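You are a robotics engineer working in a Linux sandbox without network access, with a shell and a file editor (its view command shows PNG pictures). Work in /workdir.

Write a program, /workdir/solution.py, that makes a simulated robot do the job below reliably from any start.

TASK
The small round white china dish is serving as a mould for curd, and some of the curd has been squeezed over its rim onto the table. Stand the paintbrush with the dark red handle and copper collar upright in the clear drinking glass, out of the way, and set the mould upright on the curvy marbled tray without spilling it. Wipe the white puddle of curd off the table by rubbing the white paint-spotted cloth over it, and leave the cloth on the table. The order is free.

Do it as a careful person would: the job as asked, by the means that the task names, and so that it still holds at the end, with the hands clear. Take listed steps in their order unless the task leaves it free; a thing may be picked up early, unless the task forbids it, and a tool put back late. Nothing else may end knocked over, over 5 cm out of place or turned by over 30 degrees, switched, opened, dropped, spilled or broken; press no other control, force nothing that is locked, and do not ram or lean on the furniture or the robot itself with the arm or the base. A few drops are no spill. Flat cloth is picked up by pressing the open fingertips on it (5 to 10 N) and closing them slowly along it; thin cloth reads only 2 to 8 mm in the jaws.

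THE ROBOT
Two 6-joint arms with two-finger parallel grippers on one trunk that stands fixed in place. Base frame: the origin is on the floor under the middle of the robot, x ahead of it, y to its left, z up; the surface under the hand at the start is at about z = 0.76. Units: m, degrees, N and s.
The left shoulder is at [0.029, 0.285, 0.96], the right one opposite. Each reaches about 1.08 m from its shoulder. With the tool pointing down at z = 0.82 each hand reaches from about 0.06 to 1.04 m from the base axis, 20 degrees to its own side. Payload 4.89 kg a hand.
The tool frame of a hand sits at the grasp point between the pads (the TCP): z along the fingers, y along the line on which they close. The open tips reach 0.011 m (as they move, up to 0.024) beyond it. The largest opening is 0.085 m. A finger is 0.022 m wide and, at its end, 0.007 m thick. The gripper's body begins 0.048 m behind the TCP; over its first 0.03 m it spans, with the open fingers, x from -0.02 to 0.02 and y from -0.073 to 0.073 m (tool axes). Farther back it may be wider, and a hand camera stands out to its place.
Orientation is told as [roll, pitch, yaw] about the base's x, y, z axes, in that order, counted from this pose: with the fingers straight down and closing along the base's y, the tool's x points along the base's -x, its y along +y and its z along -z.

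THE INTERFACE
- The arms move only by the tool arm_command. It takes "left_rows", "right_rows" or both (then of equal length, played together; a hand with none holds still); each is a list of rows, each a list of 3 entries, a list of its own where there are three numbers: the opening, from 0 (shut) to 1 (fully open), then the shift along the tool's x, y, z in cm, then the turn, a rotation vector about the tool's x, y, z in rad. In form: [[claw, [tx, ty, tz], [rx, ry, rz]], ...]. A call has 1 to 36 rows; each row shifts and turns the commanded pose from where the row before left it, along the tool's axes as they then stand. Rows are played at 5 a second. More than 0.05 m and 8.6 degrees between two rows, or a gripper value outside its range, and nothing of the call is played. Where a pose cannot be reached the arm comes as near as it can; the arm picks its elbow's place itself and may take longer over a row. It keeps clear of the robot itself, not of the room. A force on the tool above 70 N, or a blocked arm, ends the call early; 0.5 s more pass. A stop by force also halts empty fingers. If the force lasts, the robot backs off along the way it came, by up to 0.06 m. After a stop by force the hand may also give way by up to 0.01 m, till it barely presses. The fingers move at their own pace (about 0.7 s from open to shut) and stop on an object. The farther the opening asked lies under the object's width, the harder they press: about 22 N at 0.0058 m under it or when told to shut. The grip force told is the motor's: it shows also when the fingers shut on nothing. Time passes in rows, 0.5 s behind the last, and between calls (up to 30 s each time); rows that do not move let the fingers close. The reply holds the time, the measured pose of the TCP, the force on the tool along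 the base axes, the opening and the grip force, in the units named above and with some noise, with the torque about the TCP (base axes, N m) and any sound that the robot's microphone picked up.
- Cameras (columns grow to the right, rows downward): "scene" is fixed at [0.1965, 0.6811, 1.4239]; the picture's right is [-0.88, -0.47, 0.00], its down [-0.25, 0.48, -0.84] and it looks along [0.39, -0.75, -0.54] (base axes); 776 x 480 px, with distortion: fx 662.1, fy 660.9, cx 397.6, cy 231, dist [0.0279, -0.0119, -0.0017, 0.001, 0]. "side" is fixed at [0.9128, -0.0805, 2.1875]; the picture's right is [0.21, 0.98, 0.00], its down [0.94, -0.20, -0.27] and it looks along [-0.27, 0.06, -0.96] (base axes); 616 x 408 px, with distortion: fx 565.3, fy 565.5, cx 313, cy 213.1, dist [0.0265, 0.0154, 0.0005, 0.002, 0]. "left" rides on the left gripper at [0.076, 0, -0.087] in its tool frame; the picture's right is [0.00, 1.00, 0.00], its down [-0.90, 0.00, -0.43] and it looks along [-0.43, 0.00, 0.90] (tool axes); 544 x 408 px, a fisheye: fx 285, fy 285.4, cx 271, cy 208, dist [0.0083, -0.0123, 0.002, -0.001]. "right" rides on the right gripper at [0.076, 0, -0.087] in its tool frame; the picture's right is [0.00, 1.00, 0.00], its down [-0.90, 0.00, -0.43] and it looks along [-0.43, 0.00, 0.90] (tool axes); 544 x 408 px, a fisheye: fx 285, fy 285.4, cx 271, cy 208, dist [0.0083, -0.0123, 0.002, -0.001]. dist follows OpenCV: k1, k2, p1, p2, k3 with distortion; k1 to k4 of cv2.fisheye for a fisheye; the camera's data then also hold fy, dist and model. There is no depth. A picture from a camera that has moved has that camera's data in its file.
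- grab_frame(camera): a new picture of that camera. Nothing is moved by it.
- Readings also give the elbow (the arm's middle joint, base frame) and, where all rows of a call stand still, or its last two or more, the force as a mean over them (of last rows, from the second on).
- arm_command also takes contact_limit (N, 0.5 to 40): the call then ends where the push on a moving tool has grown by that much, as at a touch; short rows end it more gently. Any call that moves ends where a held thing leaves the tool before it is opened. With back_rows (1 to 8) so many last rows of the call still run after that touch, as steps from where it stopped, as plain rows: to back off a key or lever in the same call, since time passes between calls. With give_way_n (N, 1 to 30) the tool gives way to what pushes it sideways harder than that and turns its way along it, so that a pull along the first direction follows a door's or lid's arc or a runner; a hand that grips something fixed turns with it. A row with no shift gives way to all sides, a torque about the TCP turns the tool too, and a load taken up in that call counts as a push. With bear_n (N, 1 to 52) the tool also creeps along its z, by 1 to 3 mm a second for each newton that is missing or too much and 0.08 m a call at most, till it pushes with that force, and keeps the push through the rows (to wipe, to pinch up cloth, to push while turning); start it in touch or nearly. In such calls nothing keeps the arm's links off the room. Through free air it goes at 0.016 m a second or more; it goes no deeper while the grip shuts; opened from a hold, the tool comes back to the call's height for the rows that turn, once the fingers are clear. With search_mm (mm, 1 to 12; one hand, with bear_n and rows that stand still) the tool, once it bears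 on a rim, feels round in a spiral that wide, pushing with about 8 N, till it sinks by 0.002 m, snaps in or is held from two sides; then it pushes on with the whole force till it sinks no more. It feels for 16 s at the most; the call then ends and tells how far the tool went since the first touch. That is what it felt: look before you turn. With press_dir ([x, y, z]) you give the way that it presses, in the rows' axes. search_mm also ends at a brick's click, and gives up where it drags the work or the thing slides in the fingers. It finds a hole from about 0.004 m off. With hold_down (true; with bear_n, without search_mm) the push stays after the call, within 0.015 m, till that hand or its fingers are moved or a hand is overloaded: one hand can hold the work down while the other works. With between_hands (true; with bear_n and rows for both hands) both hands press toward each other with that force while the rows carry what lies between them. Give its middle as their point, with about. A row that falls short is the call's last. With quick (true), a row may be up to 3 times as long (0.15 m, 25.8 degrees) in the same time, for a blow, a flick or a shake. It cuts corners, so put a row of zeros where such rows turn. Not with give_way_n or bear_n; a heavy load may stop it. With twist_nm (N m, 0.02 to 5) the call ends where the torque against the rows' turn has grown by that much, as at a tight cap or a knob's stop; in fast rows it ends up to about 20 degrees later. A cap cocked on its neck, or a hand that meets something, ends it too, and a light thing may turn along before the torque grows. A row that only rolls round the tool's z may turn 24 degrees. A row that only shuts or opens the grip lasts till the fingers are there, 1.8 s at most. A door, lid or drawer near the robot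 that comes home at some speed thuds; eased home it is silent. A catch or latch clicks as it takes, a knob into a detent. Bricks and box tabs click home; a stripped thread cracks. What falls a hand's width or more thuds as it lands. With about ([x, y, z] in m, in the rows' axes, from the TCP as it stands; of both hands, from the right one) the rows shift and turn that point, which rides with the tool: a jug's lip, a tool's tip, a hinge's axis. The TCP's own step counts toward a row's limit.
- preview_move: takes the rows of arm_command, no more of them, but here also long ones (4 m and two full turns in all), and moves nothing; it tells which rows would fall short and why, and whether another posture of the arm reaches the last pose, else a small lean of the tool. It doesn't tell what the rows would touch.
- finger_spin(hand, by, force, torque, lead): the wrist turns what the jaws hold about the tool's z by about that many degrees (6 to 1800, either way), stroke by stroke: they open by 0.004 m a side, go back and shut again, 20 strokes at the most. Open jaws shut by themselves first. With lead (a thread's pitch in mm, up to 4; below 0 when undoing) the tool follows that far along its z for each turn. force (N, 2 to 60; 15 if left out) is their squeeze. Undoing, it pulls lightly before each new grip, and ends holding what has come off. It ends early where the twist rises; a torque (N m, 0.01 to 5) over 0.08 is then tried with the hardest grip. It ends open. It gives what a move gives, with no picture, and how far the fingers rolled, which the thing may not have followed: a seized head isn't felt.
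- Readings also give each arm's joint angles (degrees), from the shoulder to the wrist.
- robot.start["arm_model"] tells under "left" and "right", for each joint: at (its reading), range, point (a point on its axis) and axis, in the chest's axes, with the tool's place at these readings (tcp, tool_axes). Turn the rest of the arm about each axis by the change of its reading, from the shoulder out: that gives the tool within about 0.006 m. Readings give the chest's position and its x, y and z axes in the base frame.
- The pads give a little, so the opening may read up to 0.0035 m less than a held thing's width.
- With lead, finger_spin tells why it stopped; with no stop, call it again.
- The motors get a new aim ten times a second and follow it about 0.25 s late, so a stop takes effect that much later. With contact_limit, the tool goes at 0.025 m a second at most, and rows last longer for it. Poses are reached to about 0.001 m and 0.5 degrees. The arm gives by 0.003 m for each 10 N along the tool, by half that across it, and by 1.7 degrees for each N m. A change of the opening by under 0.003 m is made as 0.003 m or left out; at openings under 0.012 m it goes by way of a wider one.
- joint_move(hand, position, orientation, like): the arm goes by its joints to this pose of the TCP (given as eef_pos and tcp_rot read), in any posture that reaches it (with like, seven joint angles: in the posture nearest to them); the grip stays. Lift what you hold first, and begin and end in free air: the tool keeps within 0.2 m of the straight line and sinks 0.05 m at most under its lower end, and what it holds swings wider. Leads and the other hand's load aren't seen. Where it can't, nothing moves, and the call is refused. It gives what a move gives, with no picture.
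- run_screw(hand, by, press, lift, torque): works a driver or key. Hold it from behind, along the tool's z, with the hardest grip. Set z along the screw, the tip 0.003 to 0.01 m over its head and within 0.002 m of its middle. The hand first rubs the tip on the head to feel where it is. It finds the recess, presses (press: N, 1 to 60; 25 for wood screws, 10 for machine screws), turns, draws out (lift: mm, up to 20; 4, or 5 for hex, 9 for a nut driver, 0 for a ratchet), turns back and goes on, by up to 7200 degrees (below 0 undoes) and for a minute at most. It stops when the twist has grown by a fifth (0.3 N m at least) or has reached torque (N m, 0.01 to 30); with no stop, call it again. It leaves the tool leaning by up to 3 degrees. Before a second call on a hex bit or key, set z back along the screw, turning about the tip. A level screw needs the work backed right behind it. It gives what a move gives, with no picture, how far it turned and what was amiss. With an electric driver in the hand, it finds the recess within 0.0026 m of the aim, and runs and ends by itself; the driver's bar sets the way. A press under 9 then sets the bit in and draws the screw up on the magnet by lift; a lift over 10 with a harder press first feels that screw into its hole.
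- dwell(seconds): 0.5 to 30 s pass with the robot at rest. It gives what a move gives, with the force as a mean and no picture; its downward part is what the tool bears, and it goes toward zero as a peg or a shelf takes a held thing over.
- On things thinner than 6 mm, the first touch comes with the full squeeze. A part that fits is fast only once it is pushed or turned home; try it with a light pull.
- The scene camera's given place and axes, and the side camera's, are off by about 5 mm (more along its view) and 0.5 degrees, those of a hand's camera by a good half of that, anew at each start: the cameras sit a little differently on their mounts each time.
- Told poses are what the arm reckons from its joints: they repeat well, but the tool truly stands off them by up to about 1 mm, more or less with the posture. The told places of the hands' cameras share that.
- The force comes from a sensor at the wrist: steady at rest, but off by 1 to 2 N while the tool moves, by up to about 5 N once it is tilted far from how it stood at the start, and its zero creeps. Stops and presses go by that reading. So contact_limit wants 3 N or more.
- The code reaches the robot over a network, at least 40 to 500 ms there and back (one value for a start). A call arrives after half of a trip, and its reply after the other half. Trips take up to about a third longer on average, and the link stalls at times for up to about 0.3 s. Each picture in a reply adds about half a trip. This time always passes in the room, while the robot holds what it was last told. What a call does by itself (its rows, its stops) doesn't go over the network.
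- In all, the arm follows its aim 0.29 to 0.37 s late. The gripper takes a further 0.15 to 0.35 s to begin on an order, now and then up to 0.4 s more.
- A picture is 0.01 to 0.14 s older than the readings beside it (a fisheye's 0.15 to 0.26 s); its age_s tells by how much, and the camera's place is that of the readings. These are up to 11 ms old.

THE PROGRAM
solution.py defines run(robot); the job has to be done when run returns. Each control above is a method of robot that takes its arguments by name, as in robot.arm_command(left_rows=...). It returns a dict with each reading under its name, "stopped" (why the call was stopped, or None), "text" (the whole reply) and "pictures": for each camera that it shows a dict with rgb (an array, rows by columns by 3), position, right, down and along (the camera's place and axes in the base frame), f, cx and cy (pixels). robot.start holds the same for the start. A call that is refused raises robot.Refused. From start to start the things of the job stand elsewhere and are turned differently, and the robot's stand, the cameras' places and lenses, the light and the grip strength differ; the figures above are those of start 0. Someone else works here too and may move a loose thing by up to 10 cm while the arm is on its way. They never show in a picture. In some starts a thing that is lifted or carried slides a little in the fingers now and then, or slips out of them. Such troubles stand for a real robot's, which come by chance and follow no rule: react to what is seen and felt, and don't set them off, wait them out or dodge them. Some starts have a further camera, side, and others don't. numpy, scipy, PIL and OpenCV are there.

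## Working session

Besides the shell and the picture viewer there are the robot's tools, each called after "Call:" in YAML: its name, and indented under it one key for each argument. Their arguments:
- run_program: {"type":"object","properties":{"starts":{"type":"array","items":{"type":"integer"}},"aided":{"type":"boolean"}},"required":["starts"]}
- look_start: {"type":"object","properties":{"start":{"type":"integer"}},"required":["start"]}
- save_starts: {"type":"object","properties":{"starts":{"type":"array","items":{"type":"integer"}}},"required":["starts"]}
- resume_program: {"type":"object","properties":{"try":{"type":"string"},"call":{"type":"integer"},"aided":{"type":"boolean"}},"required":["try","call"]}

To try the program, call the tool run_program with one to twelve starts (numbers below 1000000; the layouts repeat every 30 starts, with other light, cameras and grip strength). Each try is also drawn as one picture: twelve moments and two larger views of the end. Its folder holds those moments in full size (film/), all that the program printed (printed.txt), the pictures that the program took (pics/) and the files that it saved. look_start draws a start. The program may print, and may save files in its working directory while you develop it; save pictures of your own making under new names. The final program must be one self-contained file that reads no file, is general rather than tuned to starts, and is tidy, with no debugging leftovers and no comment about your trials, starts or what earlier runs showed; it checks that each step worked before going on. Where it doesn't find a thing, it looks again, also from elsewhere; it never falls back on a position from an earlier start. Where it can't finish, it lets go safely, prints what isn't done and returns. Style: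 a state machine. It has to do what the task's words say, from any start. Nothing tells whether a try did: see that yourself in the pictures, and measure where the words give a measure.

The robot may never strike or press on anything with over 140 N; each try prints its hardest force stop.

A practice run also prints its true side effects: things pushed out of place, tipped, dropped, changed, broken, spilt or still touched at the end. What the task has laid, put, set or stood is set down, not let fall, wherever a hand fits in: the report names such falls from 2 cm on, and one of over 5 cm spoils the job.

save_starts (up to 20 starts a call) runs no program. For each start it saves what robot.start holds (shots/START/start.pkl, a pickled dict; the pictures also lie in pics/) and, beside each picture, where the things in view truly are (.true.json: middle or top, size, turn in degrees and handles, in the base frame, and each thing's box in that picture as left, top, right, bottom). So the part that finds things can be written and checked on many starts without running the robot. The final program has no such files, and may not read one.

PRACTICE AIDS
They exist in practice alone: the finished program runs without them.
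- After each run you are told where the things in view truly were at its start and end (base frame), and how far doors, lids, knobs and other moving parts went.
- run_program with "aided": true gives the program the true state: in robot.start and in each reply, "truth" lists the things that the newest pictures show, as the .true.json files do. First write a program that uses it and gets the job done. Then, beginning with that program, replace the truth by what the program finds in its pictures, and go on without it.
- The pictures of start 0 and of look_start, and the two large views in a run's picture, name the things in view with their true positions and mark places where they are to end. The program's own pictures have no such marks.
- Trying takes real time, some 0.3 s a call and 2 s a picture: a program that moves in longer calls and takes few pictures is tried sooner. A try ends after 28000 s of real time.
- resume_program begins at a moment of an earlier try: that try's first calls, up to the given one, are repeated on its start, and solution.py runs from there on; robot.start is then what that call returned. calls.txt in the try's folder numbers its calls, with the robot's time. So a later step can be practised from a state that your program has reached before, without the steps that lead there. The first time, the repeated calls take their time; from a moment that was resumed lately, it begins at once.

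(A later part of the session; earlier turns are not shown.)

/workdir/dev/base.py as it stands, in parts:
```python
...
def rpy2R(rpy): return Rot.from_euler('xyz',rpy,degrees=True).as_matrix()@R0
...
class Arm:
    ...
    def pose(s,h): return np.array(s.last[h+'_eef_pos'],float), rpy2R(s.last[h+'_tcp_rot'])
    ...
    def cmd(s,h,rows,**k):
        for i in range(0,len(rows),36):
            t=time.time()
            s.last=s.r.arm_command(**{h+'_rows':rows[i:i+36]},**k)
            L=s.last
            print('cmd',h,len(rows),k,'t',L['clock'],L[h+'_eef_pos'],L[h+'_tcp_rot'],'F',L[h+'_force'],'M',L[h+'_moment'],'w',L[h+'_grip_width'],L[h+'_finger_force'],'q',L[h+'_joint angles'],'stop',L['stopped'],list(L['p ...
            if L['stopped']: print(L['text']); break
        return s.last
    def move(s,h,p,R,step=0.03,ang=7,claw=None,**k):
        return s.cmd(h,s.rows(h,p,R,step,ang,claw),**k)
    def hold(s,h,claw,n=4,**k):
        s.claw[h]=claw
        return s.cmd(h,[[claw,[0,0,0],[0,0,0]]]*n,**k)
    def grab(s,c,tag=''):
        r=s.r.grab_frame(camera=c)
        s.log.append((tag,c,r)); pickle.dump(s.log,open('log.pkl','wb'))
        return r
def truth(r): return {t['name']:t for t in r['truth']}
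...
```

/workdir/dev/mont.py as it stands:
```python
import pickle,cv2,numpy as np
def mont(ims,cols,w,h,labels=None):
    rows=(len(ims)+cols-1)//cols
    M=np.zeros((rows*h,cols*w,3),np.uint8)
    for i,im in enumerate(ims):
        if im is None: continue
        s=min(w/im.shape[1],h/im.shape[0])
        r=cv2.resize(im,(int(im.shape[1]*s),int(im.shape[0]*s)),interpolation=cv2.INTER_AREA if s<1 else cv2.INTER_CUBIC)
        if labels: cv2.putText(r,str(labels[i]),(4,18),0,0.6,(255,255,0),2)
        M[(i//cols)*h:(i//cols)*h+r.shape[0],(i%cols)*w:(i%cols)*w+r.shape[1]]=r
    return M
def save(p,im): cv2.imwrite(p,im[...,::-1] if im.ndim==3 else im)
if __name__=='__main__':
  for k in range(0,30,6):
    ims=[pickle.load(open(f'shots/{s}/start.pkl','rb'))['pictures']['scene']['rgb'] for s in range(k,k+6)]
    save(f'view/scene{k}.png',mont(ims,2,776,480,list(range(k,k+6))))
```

View /workdir/view/a.png

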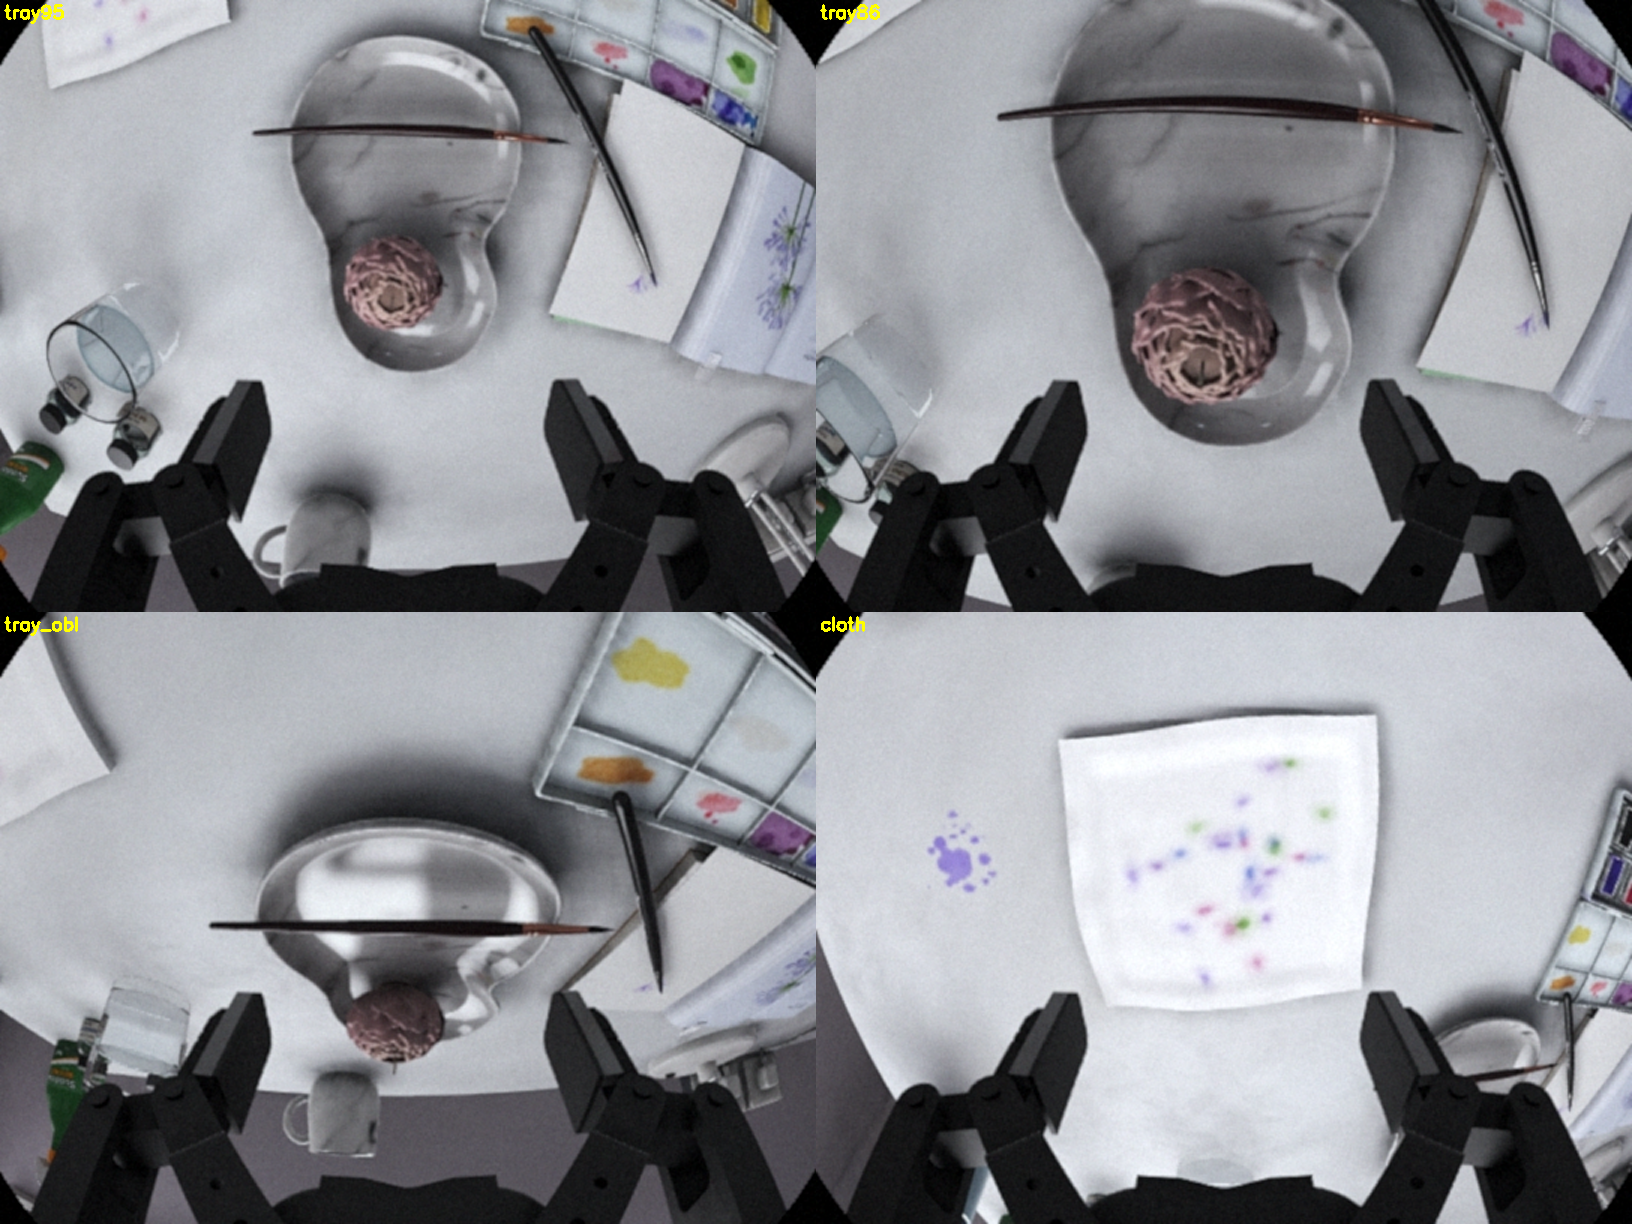

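View /workdir/view/b.png

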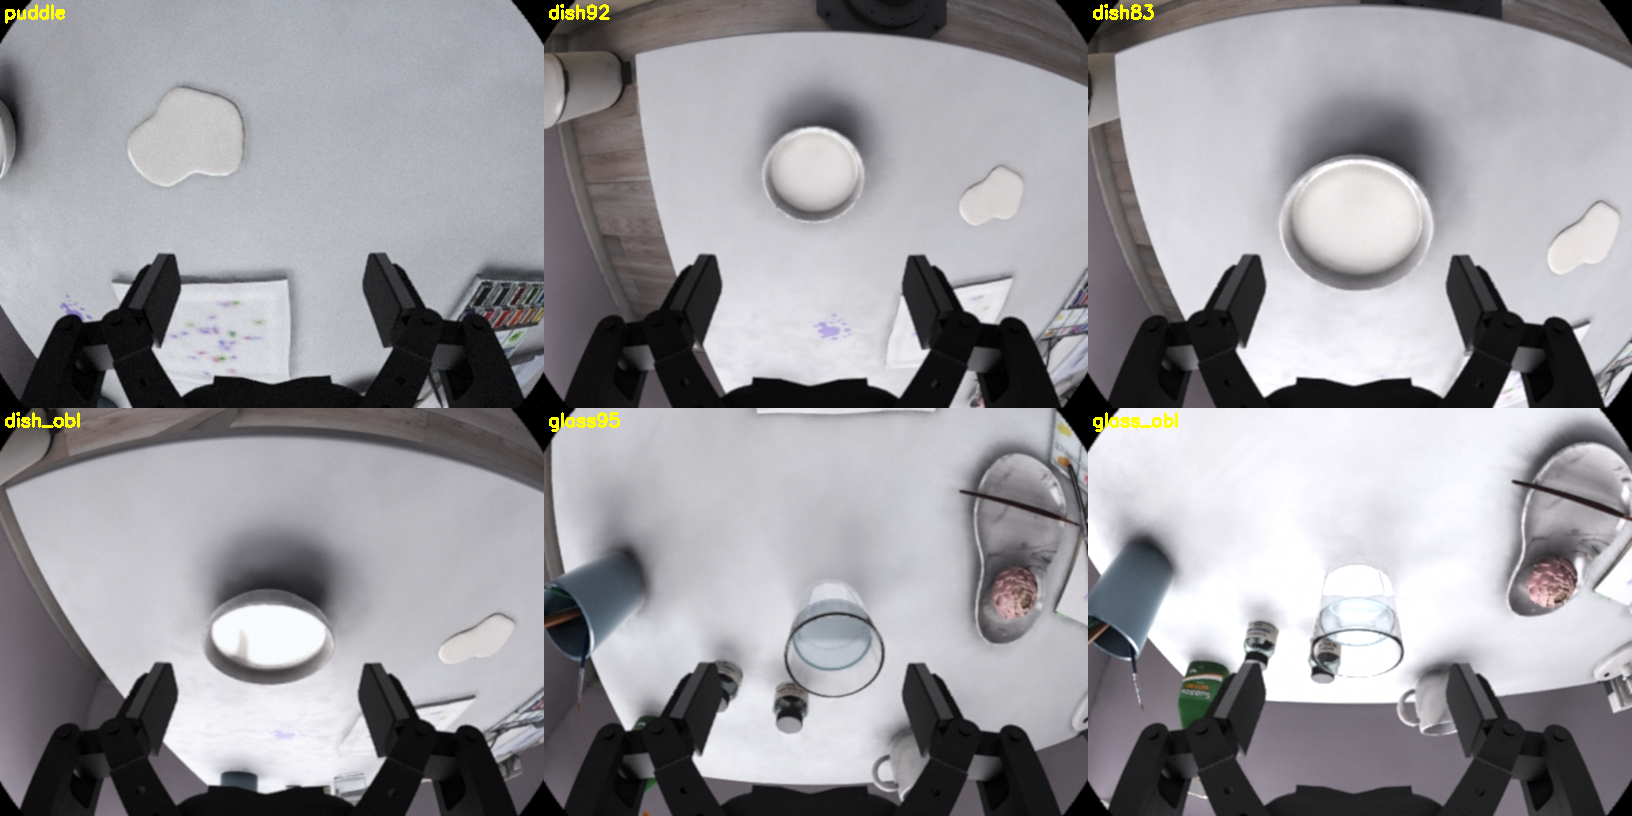

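```bash
cd /workdir; cat > dev/cam.py <<'E'
import numpy as np, cv2
class View:
    def __init__(s,p):
        s.rgb=np.asarray(p['rgb']); s.pos=np.array(p['position'],float)
        s.R=np.array([p['right'],p['down'],p['along']],float)
        s.f=np.array([p['f'],p.get('fy',p['f'])]); s.c=np.array([p['cx'],p['cy']])
        s.fish=p.get('model')=='fisheye'; s.k=np.array(p.get('dist',np.zeros(5)),float)
    def project(s,P):
        Q=(np.asarray(P,float)-s.pos)@s.R.T
        x,y,z=Q[...,0],Q[...,1],Q[...,2]
        if s.fish:
            r=np.hypot(x,y)+1e-12; t=np.arctan2(r,z); t2=t*t
            d=t*(1+t2*(s.k[0]+t2*(s.k[1]+t2*(s.k[2]+t2*s.k[3]))))/r
            u,v=x*d,y*d; ok=t<1.2
        else:
            ok=z>0.05; z=np.maximum(z,0.05); x=x/z;y=y/z;r2=x*x+y*y
            g=1+r2*(s.k[0]+r2*(s.k[1]+r2*s.k[4]))
            u=x*g+2*s.k[2]*x*y+s.k[3]*(r2+2*x*x); v=y*g+s.k[2]*(r2+2*y*y)+2*s.k[3]*x*y
            ok&=r2<2.0
        uv=np.stack([u,v],-1)*s.f+s.c
        uv[~ok]=-1000
        return uv
    def ortho(s,c,half,z,res):
        n=int(round(half/res)); a=np.arange(-n,n+1)*res
        X,Y=np.meshgrid(c[0]+a,c[1]+a,indexing='ij')
        uv=s.project(np.stack([X,Y,np.full_like(X,z)],-1)).astype(np.float32)
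        return cv2.remap(s.rgb,uv[...,0],uv[...,1],cv2.INTER_CUBIC)
E
python3 - <<'E'
import sys; sys.path.insert(0,'dev')
from mont import *; from cam import *
L=pickle.load(open('runs/003_start2/log.pkl','rb'))
V={t:View(r['pictures'][c]) for t,c,r in L}
def grid(im,res):
    im=im.copy(); n=im.shape[0]//2; st=int(round(0.01/res))
    for i in range(-n//st,n//st+1):
        for j in range(-n//st,n//st+1):
            cv2.circle(im,(n+i*st,n+j*st),2 if (i==0 or j==0) else 1,(255,0,0),-1)
    return im
ims=[]
for t in ['dish92','dish83','dish_obl']:
    for z in [0.787]:
        ims.append(grid(V[t].ortho([0.403,-0.229],0.06,z,0.00025),0.00025))
for t in ['dish92','dish83','dish_obl']:
    ims.append(grid(V[t].ortho([0.403,-0.229],0.06,0.775,0.00025),0.00025))
save('view/a.png',mont(ims,3,481,481))
ims=[grid(V[t].ortho([0.851,0.166],0.125,z,0.0005),0.0005) for z in (0.78,0.766) for t in ['tray95','tray86','tray_obl']]
save('view/b.png',mont(ims,3,501,501))
E
```

```text
(no output)
```

View /workdir/view/a.png

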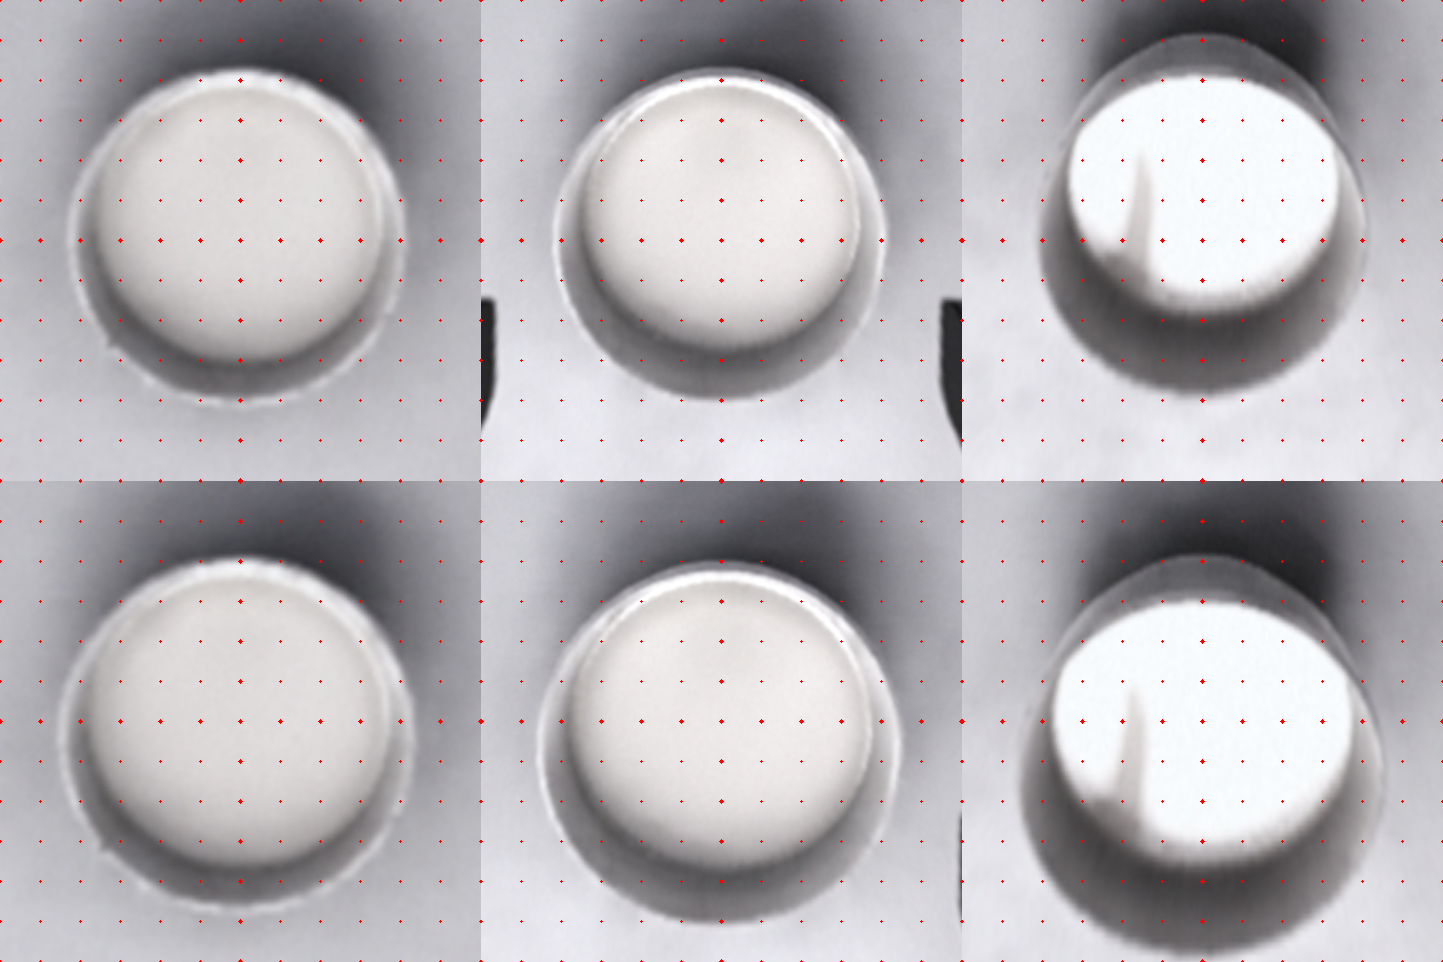

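View /workdir/view/b.png

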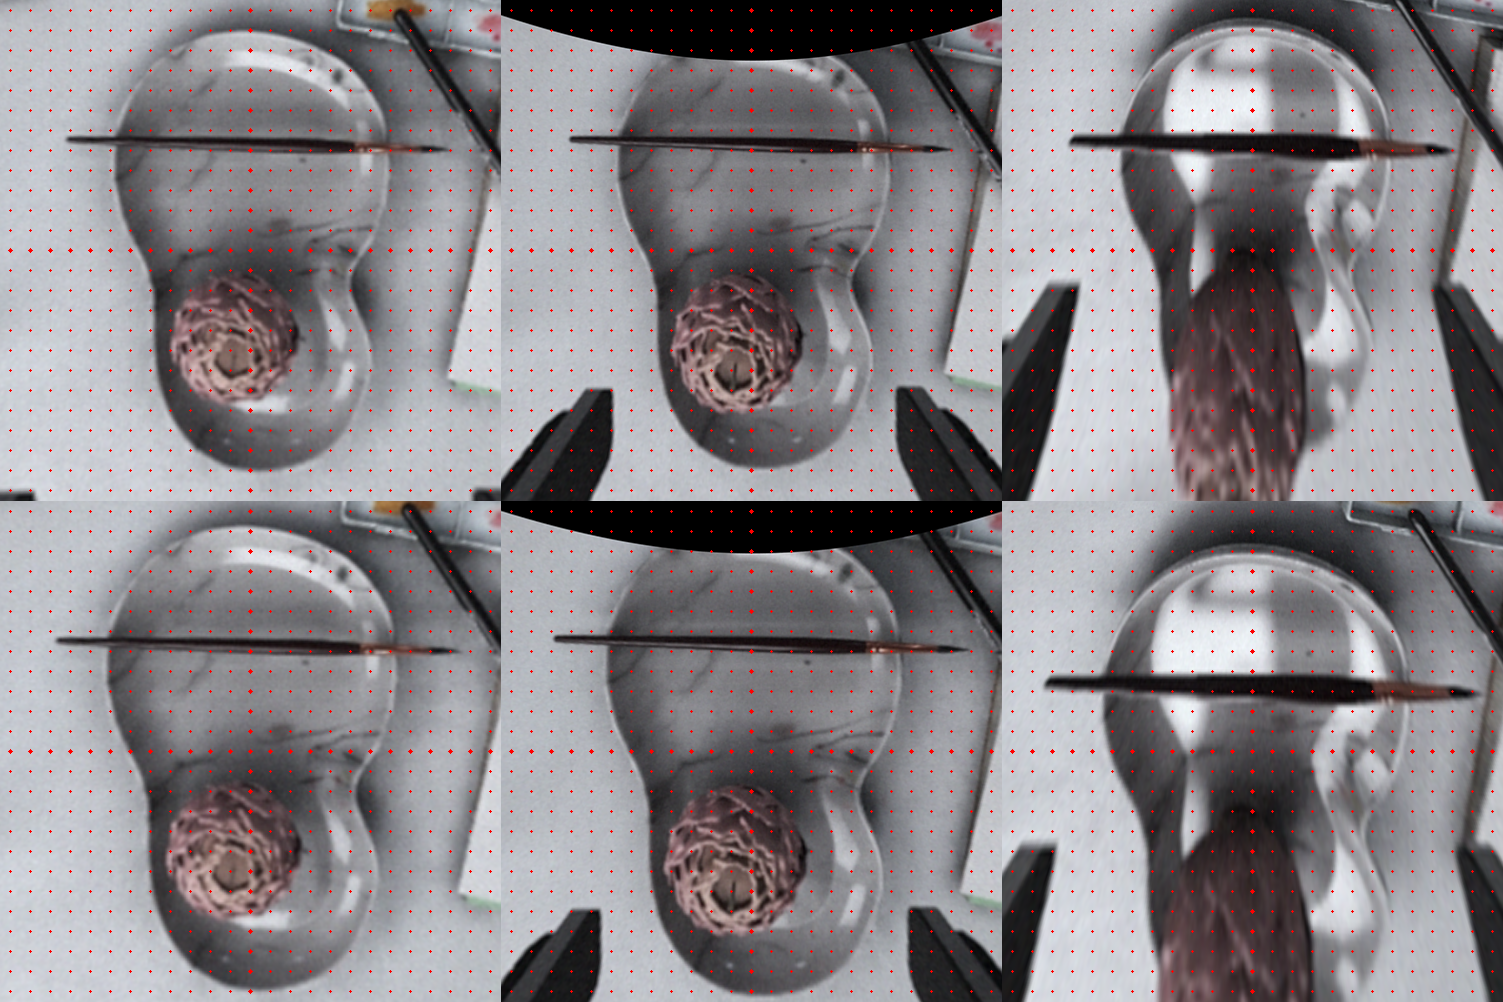

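```bash
cd /workdir; cat >> dev/base.py <<'E'
def Rz(a): return Rot.from_euler('z',a,degrees=True).as_matrix()
def show(r,*names):
    T=truth(r)
    for n in names:
        print('   TRUE',n,{k:v for k,v in T.get(n,{}).items() if k not in('name','own_corners')})
E
cat dev/base.py > solution.py; cat >> solution.py <<'E'
B='dark red round brush'; G='water glass'; D='china mixing dish'; C='blotting cloth'; TR='marbled tray'
def run(robot):
    A=Arm(robot); T=truth(robot.start); h='left'
    tr=np.array(T[TR]['centre']); d=np.array(T[D]['centre']); g=np.array(T[G]['centre']); c=np.array(T[C]['centre']); b=np.array(T[B]['centre'])
    u=np.array([np.sin(np.radians(2)),np.cos(np.radians(2)),0])
    R=rpy2R([0,45,88]); s=0.025
    P=b+u*s  # grip point
    tcp=P-R[:,2]*0.014
    A.move(h,tcp+[0,0,0.12],R,claw=0.4); A.grab(h,'b_above')
    A.move(h,tcp+[0,0,0.03],R); A.grab(h,'b_near')
    A.move(h,tcp,R,step=0.005,contact_limit=5); A.grab(h,'b_at')
    A.hold(h,0.0,1); show(A.grab(h,'b_shut'),B)
    A.move(h,tcp+[0,0,0.03],R,step=0.01); show(A.grab(h,'b_lift'),B)
    A.move(h,tcp+[-0.05,0,0.20],R)
    az=np.degrees(np.arctan2(g[1]-0.29,g[0]-0.06))
    R2=rpy2R([0,-45,az])
    L=0.0885+s
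    top=np.array([g[0],g[1],0.852+0.02+L])-R2[:,2]*0.014
    A.move(h,top+[-0.08,0.03,0],rpy2R([0,0,30]))
    A.move(h,top,R2); show(A.grab(h,'g_above'),B,G); A.grab('scene','g_above')
    A.move(h,top-[0,0,0.085],R2,step=0.015); show(A.grab(h,'g_in'),B,G)
    A.move(h,top-[0,0,0.115],R2,step=0.003,contact_limit=3); show(A.grab(h,'g_down'),B,G)
    A.hold(h,0.2,1); show(A.grab(h,'g_open1'),B,G)
    A.hold(h,0.5,1); show(A.grab(h,'g_open2'),B,G)
    p,_=A.pose(h); back=R2[:,2].copy(); 
    A.move(h,p-back*0.10,R2,step=0.015); show(A.grab(h,'g_back'),B,G); A.grab('scene','g_back')
    # dish
    A.move(h,[0.55,0.0,1.0],rpy2R([0,0,0]),claw=0.3)
    A.move('right',[0.4,-0.55,1.1],rpy2R([0,0,0]))
    tilt=12
    Rg=rpy2R([-tilt,0,0])  # leaning to +y
    rad=np.array([0,1.,0])
    rim=np.array([d[0],d[1],0.787])+rad*0.0405
    tcp=rim-Rg[:,2]*0.014
    print('toolz',Rg[:,2])
    A.move(h,tcp+[0,0,0.10],Rg); A.grab(h,'d_above')
    A.move(h,tcp-Rg[:,2]*0.025,Rg); A.grab(h,'d_near')
    A.move(h,tcp,Rg,step=0.004,contact_limit=4); show(A.grab(h,'d_at'),D)
    A.hold(h,0.0,1); show(A.grab(h,'d_shut'),D)
    A.move(h,tcp+[0,0,0.008],Rg,step=0.003); show(A.grab(h,'d_lift1'),D)
    A.move(h,tcp+[0,0,0.04],Rg,step=0.008); show(A.grab(h,'d_lift'),D); A.grab('scene','d_lift')
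    goal=tr+[-0.045,0,0]; dl=np.array([goal[0]-d[0],goal[1]-d[1],0])
    A.move(h,tcp+dl*0.5+[0,0,0.04],Rg,step=0.02); show(A.grab(h,'d_mid'),D)
    A.move(h,tcp+dl+[0,0,0.04],Rg,step=0.02); show(A.grab(h,'d_over'),D)
    A.move(h,tcp+dl+[0,0,0.0],Rg,step=0.003,contact_limit=3); show(A.grab(h,'d_down'),D,TR)
    A.hold(h,0.3,1); show(A.grab(h,'d_open'),D,TR)
    p,_=A.pose(h)
    A.move(h,p-Rg[:,2]*0.10,Rg,step=0.015); show(A.grab(h,'d_back'),D,TR)
    # cloth
    R=rpy2R([0,0,0])
    A.move(h,[c[0],c[1],0.90],R,claw=0.8)
    A.move(h,[c[0],c[1],0.795],R)
    A.move(h,[c[0],c[1],0.765],R,step=0.004,contact_limit=5); A.grab(h,'c_touch')
    rows=[[0.8,[0,0,0],[0,0,0]]]*3+[[max(0,0.8-0.05*i),[0,0,0],[0,0,0]] for i in range(1,20)]
    A.claw[h]=0; A.cmd(h,rows,bear_n=7); show(A.grab(h,'c_shut'),C); A.grab('scene','c_shut')
    A.move(h,[c[0],c[1],0.83],R,step=0.015); show(A.grab(h,'c_lift'),C); A.grab('scene','c_lift')
    pu=c+[-0.185,0.01,0]
    A.move(h,[pu[0],pu[1],0.83],R,step=0.02); show(A.grab(h,'c_over'),C); A.grab('scene','c_over')
    A.move(h,[pu[0],pu[1],0.775],R,step=0.005,contact_limit=5); A.grab(h,'c_down')
    rows=[]
    for dx,dy in [(0,4),(0,-8),(0,8),(0,-4)]:
        n=int(max(abs(dx),abs(dy)))
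        rows+=[[0,[dx/n,dy/n,0],[0,0,0]]]*n
    A.cmd(h,rows,bear_n=8); A.grab('scene','c_wiped')
    A.move(h,[c[0],c[1],0.83],R,step=0.02); show(A.grab(h,'c_back'),C); A.grab('scene','c_back')
    A.move(h,[c[0],c[1],0.775],R,step=0.005,contact_limit=4)
    A.hold(h,0.8,1)
    A.move(h,[0.5,0.0,0.95],R,step=0.02); show(A.grab(h,'c_end'),C); A.grab('scene','c_end')
    print('.'*3000)
E
```

```text
(no output)
```

Call:
run_program:
  starts: [2]
  aided: true

```text
start 2: the program ran to its end; ended at 100 s after 76 calls; force stops 0; side effects: none; picture: runs/004_start2/film.png
truly, at the start (base frame, m): dark red round brush middle [0.796, 0.162, 0.782], turned -2.0 degrees; water glass middle [0.927, -0.046, 0.806], turned 163.0 degrees; china mixing dish middle [0.403, -0.229, 0.773], turned 67.0 degrees; marbled tray middle [0.851, 0.166, 0.77], turned -90.0 degrees; blotting cloth middle [0.638, -0.037, 0.763], its own corners [[0.546, 0.042, 0.763], [0.558, -0.125, 0.763], [0.725, -0.114, 0.766], [0.713, 0.052, 0.763]], 100% lying open; white table top [0.775, 0.35, 0.76], turned -90.0 degrees; lamp black paint pan middle [0.587, 0.262, 0.766], turned -101.0 degrees; violet paint pan middle [0.625, 0.255, 0.766], turned -101.0 degrees; blue grey paint pan middle [0.594, 0.3, 0.766], turned -101.0 degrees; rose paint pan middle [0.632, 0.293, 0.766], turned -101.0 degrees; burnt sienna paint pan middle [0.601, 0.338, 0.766], turned -101.0 degrees; scarlet paint pan middle [0.64, 0.331, 0.766], turned -101.0 degrees; folding palette middle [0.624, 0.353, 0.766], turned -101.0 degrees; sap green paint pan middle [0.608, 0.376, 0.766], turned -101.0 degrees; orange paint pan middle [0.647, 0.368, 0.766], turned -101.0 degrees; palette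 lid middle [0.713, 0.336, 0.762], turned to 180.0 degrees (shut 0.0, open 180.0)
truly, at the end (base frame, m): dark red round brush middle [0.923, -0.07, 0.843], turned -130.0 degrees; water glass middle [0.927, -0.046, 0.806], turned 163.0 degrees; china mixing dish middle [0.806, 0.165, 0.778], turned 66.0 degrees; marbled tray middle [0.851, 0.166, 0.77], turned -90.0 degrees; blotting cloth middle [0.64, -0.045, 0.768], its own corners [[0.544, -0.015, 0.763], [0.57, -0.102, 0.763], [0.711, -0.121, 0.768], [0.7, 0.039, 0.763]], 72% lying open; white table top [0.775, 0.35, 0.76], turned -90.0 degrees; lamp black paint pan middle [0.587, 0.262, 0.766], turned -101.0 degrees; violet paint pan middle [0.625, 0.255, 0.766], turned -101.0 degrees; blue grey paint pan middle [0.594, 0.3, 0.766], turned -101.0 degrees; rose paint pan middle [0.632, 0.293, 0.766], turned -101.0 degrees; burnt sienna paint pan middle [0.601, 0.338, 0.766], turned -101.0 degrees; scarlet paint pan middle [0.64, 0.331, 0.766], turned -101.0 degrees; folding palette middle [0.624, 0.353, 0.766], turned -101.0 degrees; sap green paint pan middle [0.608, 0.376, 0.766], turned -101.0 degrees; orange paint pan middle [0.647, 0.368, 0.766], turned -101.0 degrees; palette lid middle [0.713, 0.336, 0.762], turned to 180.0 degrees (shut 0.0, open 180.0)
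truly, parts that move: palette lid turns from 0 (shut) to 180 (open) degrees: 180 at the start, 180 to 180 on the way, 180 at the end; pad cover turns from 0 (shut) to 184 (open) degrees: -0 at the start, -0 to -0 on the way, -0 at the end; brush tuft turns from 0 (shut) to 75 (open) degrees: 0 at the start, 0 to 0.6 on the way, 0.6 at the end; water mister trigger turns from 0 (shut) to 20 (open) degrees: -0 at the start, -0 to -0 on the way, -0 at the end; brush tuft turns from 0 (shut) to 75 (open) degrees: 0 at the start, 0 to 0 on the way, 0 at the end; brush tuft turns from 0 (shut) to 75 (open) degrees: 0.6 at the start, 0.6 to 0.6 on the way, 0.6 at the end; brush tuft turns from 0 (shut) to 75 (open) degrees: 0 at the start, 0 to 0 on the way, 0 at the end; brush tuft turns from 0 (shut) to 75 (open) degrees: 0 at the start, 0 to 0 on the way, 0 at the end
.................................................................................................................................................................................................................................................................................................................................................................................................................................................................................................................................................................................................................................................................................................................................................................................................................................................................................................................................................................................................................................................................................................................................................................................................................................................................................................................................................................................................................................................................................................................................................................................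..................................................................................................................................................................................................................................................................................................................................................................................................................................................................................................................................................................................................................................................................................................................................................................................................................................................................................................................................................................................................................
```

```bash
cd /workdir; grep -v '^\(right\|left\|chest\|clock\)' runs/004_start2/printed.txt | cut -c1-260 | sed "s/'size': [^]]*], //; s/stop None \[\]//" | head -120; python3 - <<'E'
import sys; sys.path.insert(0,'dev')
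from mont import *
L=pickle.load(open('runs/004_start2/log.pkl','rb'))
ims=[r['pictures'][c]['rgb'] for t,c,r in L]
print(len(ims))
for k,n in enumerate('abc'):
    save(f'view/{n}.png',mont(ims[k*13:k*13+13],4,408,306,[l[0] for l in L[k*13:k*13+13]]))
E
```

```text
cmd left 14 {} t 3.5 [0.7969, 0.1965, 0.9124] [-0.1, 44.9, 87.9] F [0.4, -1.3, 1.5] M [0.29, 0.07, -0.02] w 0.0343 0.1 q [-6.3, 42.0, 0.0, 75.1, 108.9, 45.7, 78.4] 
cmd left 4 {} t 5.3 [0.7972, 0.1966, 0.8216] [-0.2, 44.9, 87.8] F [0.7, -0.9, 1.5] M [0.27, 0.09, -0.02] w 0.0343 0.1 q [-6.3, 48.6, 0.0, 78.0, 118.5, 45.6, 78.3] 
cmd left 6 {'contact_limit': 5} t 7.4 [0.7975, 0.1967, 0.7922] [0.2, 45.3, 88.1] F [0.3, -1.1, 1.3] M [0.25, 0.04, 0.02] w 0.0343 0.1 q [-6.4, 51.3, 0.0, 78.1, 120.9, 45.3, 78.2] 
cmd left 1 {} t 9.1 [0.7975, 0.1967, 0.7921] [0.2, 45.3, 88.1] F [0.2, -1.1, 1.5] M [0.27, 0.04, 0.04] w 0.0082 29.9 q [-6.4, 51.3, 0.0, 78.1, 120.9, 45.4, 78.2] 
   TRUE dark red round brush {'centre': [0.796, 0.162, 0.782], 'yaw': -2.0, 'tilt': 90, 'foot_top_z': [0.778, 0.786]}
cmd left 3 {} t 10.7 [0.7967, 0.197, 0.8212] [0.2, 45.3, 88.1] F [0.6, -0.7, 0.9] M [0.2, 0.07, -0.03] w 0.0082 29.6 q [-6.4, 48.7, 0.0, 77.9, 118.1, 45.4, 78.1] 
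   TRUE dark red round brush {'centre': [0.796, 0.162, 0.812], 'yaw': -2.0, 'tilt': 90, 'foot_top_z': [0.808, 0.816]}
cmd left 6 {} t 12.8 [0.7465, 0.1955, 0.992] [0.0, 44.5, 88.2] F [0.5, -0.6, 0.7] M [0.17, 0.06, -0.01] w 0.0082 29.4 q [-6.6, 30.9, 0.0, 80.9, 103.6, 46.1, 78.3] 
cmd left 11 {} t 16.0 [0.8322, -0.0021, 0.995] [-1.4, 1.8, 32.5] F [0.1, -0.1, -0.3] M [0.02, 0.03, 0.0] w 0.0082 30.1 q [19.3, 69.5, 0.0, 1.4, 70.9, 87.7, 51.8] 
cmd left 10 {} t 18.8 [0.9174, -0.0424, 0.9959] [0.0, -45.3, -21.1] F [-0.3, -1.7, 1.6] M [0.23, 0.17, 0.19] w 0.0082 29.0 q [20.3, 54.6, 0.0, 51.9, 151.8, 89.5, -0.6] 
   TRUE dark red round brush {'centre': [0.927, -0.047, 0.962], 'yaw': -112.0, 'tilt': 1, 'foot_top_z': [0.873, 1.051]}
   TRUE water glass {'centre': [0.927, -0.046, 0.806], 'yaw': 163.0, 'tilt': 0, 'foot_top_z': [0.76, 0.852]}
cmd left 6 {} t 21.1 [0.9181, -0.043, 0.9101] [0.2, -44.8, -21.2] F [-0.6, -1.7, 1.4] M [0.23, 0.1, 0.22] w 0.0082 30.1 q [20.4, 59.8, 0.0, 54.7, 159.3, 89.7, -0.6] 
   TRUE dark red round brush {'centre': [0.927, -0.047, 0.876], 'yaw': -112.0, 'tilt': 0, 'foot_top_z': [0.788, 0.965]}
   TRUE water glass {'centre': [0.927, -0.046, 0.806], 'yaw': 163.0, 'tilt': 0, 'foot_top_z': [0.76, 0.852]}
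cmd left 10 {'contact_limit': 3} t 23.5 [0.9183, -0.0424, 0.8947] [0.2, -44.8, -21.2] F [0.2, -1.4, 2.1] M [0.18, 0.14, 0.16] w 0.0082 29.6 q [20.3, 60.9, 0.0, 55.0, 160.7, 89.6, -0.6] stop stopped in row 8 (left hand): the force on the tool changed by as much
stopped in row 8 (left hand): the force on the tool changed by as much as was asked; the commanded pose now lies on the row's line, as far along as the tool got
   TRUE dark red round brush {'centre': [0.928, -0.047, 0.861], 'yaw': -112.0, 'tilt': 0, 'foot_top_z': [0.772, 0.949]}
   TRUE water glass {'centre': [0.927, -0.046, 0.806], 'yaw': 163.0, 'tilt': 0, 'foot_top_z': [0.76, 0.852]}
cmd left 1 {} t 25.0 [0.9183, -0.0423, 0.8947] [0.2, -44.8, -21.7] F [0.1, -1.6, 1.8] M [0.24, 0.21, 0.18] w 0.0168 0.1 q [20.2, 60.8, 0.0, 55.1, 160.7, 89.2, -1.0] 
   TRUE dark red round brush {'centre': [0.928, -0.05, 0.861], 'yaw': -112.0, 'tilt': 2, 'foot_top_z': [0.772, 0.95]}
   TRUE water glass {'centre': [0.927, -0.046, 0.806], 'yaw': 163.0, 'tilt': 0, 'foot_top_z': [0.76, 0.852]}
cmd left 1 {} t 26.7 [0.9183, -0.0423, 0.8947] [0.2, -44.8, -21.7] F [0.0, -2.0, 1.6] M [0.26, 0.17, 0.2] w 0.0429 0.1 q [20.2, 60.8, 0.0, 55.1, 160.7, 89.2, -1.0] 
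   TRUE dark red round brush {'centre': [0.927, -0.06, 0.86], 'yaw': -114.0, 'tilt': 9, 'foot_top_z': [0.771, 0.948]}
   TRUE water glass {'centre': [0.927, -0.046, 0.806], 'yaw': 163.0, 'tilt': 0, 'foot_top_z': [0.76, 0.852]}
cmd left 7 {} t 29.0 [0.8522, -0.017, 0.9655] [-0.3, -45.1, -20.9] F [-0.1, -1.8, 1.3] M [0.25, 0.14, 0.19] w 0.0429 0.1 q [20.1, 46.4, 0.0, 72.2, 163.7, 89.1, -0.6] 
   TRUE dark red round brush {'centre': [0.923, -0.07, 0.843], 'yaw': -130.0, 'tilt': 38, 'foot_top_z': [0.77, 0.916]}
   TRUE water glass {'centre': [0.927, -0.046, 0.806], 'yaw': 163.0, 'tilt': 0, 'foot_top_z': [0.76, 0.852]}
cmd left 11 {} t 32.4 [0.5495, 0.0004, 1.0004] [-0.2, 0.0, 0.2] F [0.4, -0.2, -0.1] M [0.05, 0.08, -0.01] w 0.0257 0.0 q [28.5, 21.4, 0.0, 85.5, 107.0, 89.8, 28.7] 
cmd right 12 {} t 35.5 [0.3998, -0.5495, 1.0995] [0.1, -0.1, 0.0] F [-0.2, 0.6, -0.1] M [-0.08, 0.0, -0.01] w 0.085 0.1 q [-42.6, -21.2, 0.0, 113.4, 92.1, 89.8, -42.6] 
toolz [ 0.         -0.20791169 -0.9781476 ]
cmd left 9 {} t 38.1 [0.4028, -0.186, 0.8993] [-11.9, 0.0, 0.0] F [0.4, -0.2, 0.2] M [0.04, 0.08, 0.01] w 0.0257 0.1 q [46.5, 29.4, 0.0, 92.8, 130.9, 81.9, 47.1] 
cmd left 3 {} t 39.6 [0.4034, -0.1799, 0.8253] [-12.0, 0.0, 0.0] F [1.0, -0.2, 0.5] M [0.06, 0.13, -0.01] w 0.0257 0.1 q [46.1, 34.9, 0.0, 97.0, 140.5, 81.7, 46.7] 
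cmd left 7 {'contact_limit': 4} t 42.0 [0.4026, -0.1863, 0.8006] [-12.0, 0.0, 0.0] F [0.4, -0.2, 0.0] M [0.04, 0.06, -0.01] w 0.0257 0.2 q [46.5, 37.7, 0.0, 96.6, 143.1, 81.8, 47.2] 
   TRUE china mixing dish {'centre': [0.403, -0.229, 0.773], 'yaw': 67.0, 'tilt': 0, 'foot_top_z': [0.76, 0.787]}
cmd left 1 {} t 43.5 [0.4027, -0.1863, 0.8006] [-12.0, 0.0, 0.0] F [0.7, -0.1, -0.1] M [0.03, 0.09, 0.01] w 0.0055 28.7 q [46.5, 37.7, 0.0, 96.6, 143.1, 81.8, 47.2] 
   TRUE china mixing dish {'centre': [0.402, -0.23, 0.773], 'yaw': 66.0, 'tilt': 0, 'foot_top_z': [0.76, 0.787]}
cmd left 3 {} t 45.0 [0.403, -0.1851, 0.8088] [-11.9, 0.0, 0.0] F [0.9, -0.3, -1.2] M [0.12, 0.13, -0.03] w 0.0055 28.8 q [46.4, 36.9, 0.0, 96.5, 142.1, 81.8, 47.1] 
   TRUE china mixing dish {'centre': [0.403, -0.229, 0.782], 'yaw': 66.0, 'tilt': 0, 'foot_top_z': [0.768, 0.795]}
cmd left 4 {} t 46.8 [0.4031, -0.1853, 0.8406] [-11.9, 0.0, 0.0] F [0.6, 0.2, -1.3] M [0.02, 0.1, -0.02] w 0.0051 28.3 q [46.4, 34.1, 0.0, 95.5, 138.3, 81.8, 47.1] 
   TRUE china mixing dish {'centre': [0.403, -0.229, 0.813], 'yaw': 66.0, 'tilt': 0, 'foot_top_z': [0.8, 0.827]}
cmd left 15 {} t 50.9 [0.6044, 0.0115, 0.84] [-11.9, 0.1, 0.0] F [0.2, -0.5, -1.4] M [0.1, 0.03, 0.0] w 0.0051 28.5 q [21.5, 33.3, 0.0, 95.6, 133.3, 78.9, 21.9] 
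   TRUE china mixing dish {'centre': [0.604, -0.033, 0.813], 'yaw': 66.0, 'tilt': 0, 'foot_top_z': [0.799, 0.826]}
cmd left 15 {} t 54.8 [0.8055, 0.2096, 0.8412] [-12.2, -0.3, 0.0] F [0.7, -0.3, -1.5] M [0.09, 0.09, -0.02] w 0.0051 28.2 q [1.9, 45.3, 0.0, 72.4, 118.5, 77.8, 1.9] 
   TRUE china mixing dish {'centre': [0.806, 0.165, 0.814], 'yaw': 66.0, 'tilt': 1, 'foot_top_z': [0.8, 0.828]}
cmd left 14 {'contact_limit': 3} t 58.6 [0.8055, 0.2092, 0.8049] [-12.2, -0.3, 0.0] F [0.7, 0.3, 0.2] M [0.04, 0.1, -0.01] w 0.0051 29.0 q [1.9, 47.9, 0.0, 73.6, 122.2, 77.8, 2.0] stop stopped in row 14 (left hand): the force on the tool changed by as much as 
stopped in row 14 (left hand): the force on the tool changed by as much as was asked; the commanded pose now lies on the row's line, as far along as the tool got
   TRUE china mixing dish {'centre': [0.806, 0.165, 0.778], 'yaw': 65.0, 'tilt': 1, 'foot_top_z': [0.764, 0.792]}
   TRUE marbled tray {'centre': [0.851, 0.166, 0.77], 'yaw': -90.0, 'tilt': 0, 'foot_top_z': [0.76, 0.78]}
cmd left 1 {} t 60.1 [0.8055, 0.2092, 0.805] [-12.2, -0.3, 0.0] F [0.7, -0.2, 0.4] M [0.05, 0.11, -0.01] w 0.0261 0.0 q [1.9, 47.9, 0.0, 73.6, 122.2, 77.8, 2.0] 
   TRUE china mixing dish {'centre': [0.806, 0.165, 0.778], 'yaw': 66.0, 'tilt': 0, 'foot_top_z': [0.764, 0.791]}
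   TRUE marbled tray {'centre': [0.851, 0.166, 0.77], 'yaw': -90.0, 'tilt': 0, 'foot_top_z': [0.76, 0.78]}
cmd left 7 {} t 62.4 [0.8059, 0.2305, 0.9031] [-11.9, 0.0, 0.0] F [0.9, -0.1, 0.0] M [0.03, 0.14, -0.03] w 0.0261 0.1 q [0.4, 41.3, 0.0, 69.5, 110.9, 78.1, 0.4] 
   TRUE china mixing dish {'centre': [0.806, 0.165, 0.778], 'yaw': 66.0, 'tilt': 0, 'foot_top_z': [0.764, 0.791]}
   TRUE marbled tray {'centre': [0.851, 0.166, 0.77], 'yaw': -90.0, 'tilt': 0, 'foot_top_z': [0.76, 0.78]}
cmd left 11 {} t 65.7 [0.637, -0.037, 0.9007] [-0.2, 0.3, 0.0] F [0.3, 0.3, 0.0] M [-0.04, 0.07, 0.0] w 0.0683 0.0 q [27.8, 38.1, 0.0, 74.6, 112.6, 89.7, 27.7] 
cmd left 4 {} t 67.2 [0.638, -0.0367, 0.795] [0.1, 0.1, -0.1] F [0.4, -0.1, -0.2] M [0.02, 0.06, 0.0] w 0.0683 0.1 q [27.9, 45.3, 0.0, 79.2, 124.3, 90.1, 27.8] 
cmd left 8 {'contact_limit': 5} t 69.3 [0.6385, -0.037, 0.78] [0.1, 0.1, -0.1] F [-0.1, 0.1, 2.4] M [0.01, 0.02, 0.0] w 0.0683 0.5 q [27.9, 46.5, 0.0, 79.5, 125.9, 90.1, 27.8] stop stopped in row 7 (left hand): the force on the tool changed by as much as was a
stopped in row 7 (left hand): the force on the tool changed by as much as was asked; the commanded pose now lies on the row's line, as far along as the tool got
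cmd left 22 {'bear_n': 7} t 75.2 [0.6394, -0.0375, 0.7872] [-0.3, -0.1, 0.0] F [0.9, -0.2, 7.3] M [-0.02, 0.1, -0.01] w 0.0097 29.4 q [27.8, 45.9, 0.0, 79.4, 125.6, 89.8, 27.7] 
   TRUE blotting cloth {'centre': [0.64, -0.039, 0.767], 'corners': [[0.709, -0.106, 0.766], [0.705, 0.034, 0.763], [0.554, 0.022, 0.763], [0.584, -0.118, 0.764]], 'top_z': 0.789, 'lies_open': 0.72}
cmd left 3 {} t 76.9 [0.6367, -0.0365, 0.8267] [0.6, 0.1, 0.0] F [0.4, -0.2, -0.5] M [0.03, 0.05, 0.0] w 0.0094 27.8 q [28.0, 42.9, 0.0, 78.2, 120.7, 90.5, 28.0] 
   TRUE blotting cloth {'centre': [0.636, -0.039, 0.791], 'corners': [[0.715, -0.062, 0.803], [0.7, 0.024, 0.763], [0.548, -0.008, 0.766], [0.589, -0.107, 0.763]], 'top_z': 0.819, 'lies_open': 0.53}
cmd left 10 {} t 80.5 [0.4528, -0.0259, 0.8293] [-0.2, -0.1, 0.0] F [0.3, 0.2, -0.6] M [-0.02, 0.04, 0.0] w 0.0094 27.7 q [35.6, 26.9, 0.0, 106.3, 133.3, 89.9, 35.6] 
   TRUE blotting cloth {'centre': [0.454, -0.029, 0.792], 'corners': [[0.529, -0.054, 0.804], [0.523, 0.024, 0.763], [0.371, 0.008, 0.763], [0.42, -0.099, 0.763]], 'top_z': 0.822, 'lies_open': 0.51}
cmd left 11 {'contact_limit': 5} t 83.4 [0.4526, -0.0273, 0.7929] [-0.2, -0.2, 0.0] F [0.5, 0.4, 2.1] M [-0.03, 0.05, 0.02] w 0.0094 27.7 q [35.7, 30.6, 0.0, 107.4, 138.3, 90.0, 35.7] stop stopped in row 10 (left hand): the force on the tool changed by as much
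stopped in row 10 (left hand): the force on the tool changed by as much as was asked; the commanded pose now lies on the row's line, as far along as the tool got
cmd left 24 {'bear_n': 8} t 89.2 [0.4536, -0.0264, 0.7878] [0.0, -0.2, 0.0] F [0.5, 2.9, 8.1] M [0.03, 0.07, -0.02] w 0.0094 27.7 q [35.6, 31.2, 0.0, 107.4, 138.8, 90.1, 35.6] 
cmd left 10 {} t 92.1 [0.6379, -0.0385, 0.826] [-0.1, 0.1, 0.0] F [0.1, 0.0, -0.6] M [0.01, 0.0, 0.02] w 0.0094 28.3 q [27.9, 43.0, 0.0, 78.2, 121.1, 89.9, 28.0] 
   TRUE blotting cloth {'centre': [0.636, -0.041, 0.787], 'corners': [[0.712, -0.067, 0.798], [0.697, 0.022, 0.763], [0.549, -0.02, 0.763], [0.58, -0.1, 0.763]], 'top_z': 0.819, 'lies_open': 0.5}
cmd left 11 {'contact_limit': 4} t 95.1 [0.638, -0.038, 0.7912] [-0.2, 0.0, 0.0] F [0.8, -0.5, 1.4] M [0.03, 0.1, -0.01] w 0.0074 24.0 q [27.8, 45.5, 0.0, 79.4, 125.0, 89.8, 27.9] stop stopped in row 10 (left hand): the force on the tool changed by as much as 
stopped in row 10 (left hand): the force on the tool changed by as much as was asked; the commanded pose now lies on the row's line, as far along as the tool got
cmd left 1 {} t 97.1 [0.6372, -0.0375, 0.7904] [0.0, 0.3, 0.0] F [0.6, -0.2, -0.2] M [0.03, 0.08, -0.01] w 0.0683 0.0 q [27.8, 45.6, 0.0, 79.3, 124.6, 89.9, 27.8] 
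cmd left 11 {} t 100.0 [0.5, -0.0004, 0.9504] [-0.1, 0.1, 0.0] F [0.6, -0.4, -0.4] M [0.07, 0.09, -0.01] w 0.0683 0.1 q [30.9, 19.2, 0.0, 96.4, 115.6, 89.8, 30.9] 
   TRUE blotting cloth {'centre': [0.64, -0.045, 0.768], 'corners': [[0.711, -0.121, 0.768], [0.7, 0.039, 0.763], [0.544, -0.015, 0.763], [0.57, -0.102, 0.763]], 'top_z': 0.792, 'lies_open': 0.72}
....................................................................................................................................................................................................................................................................
38
```

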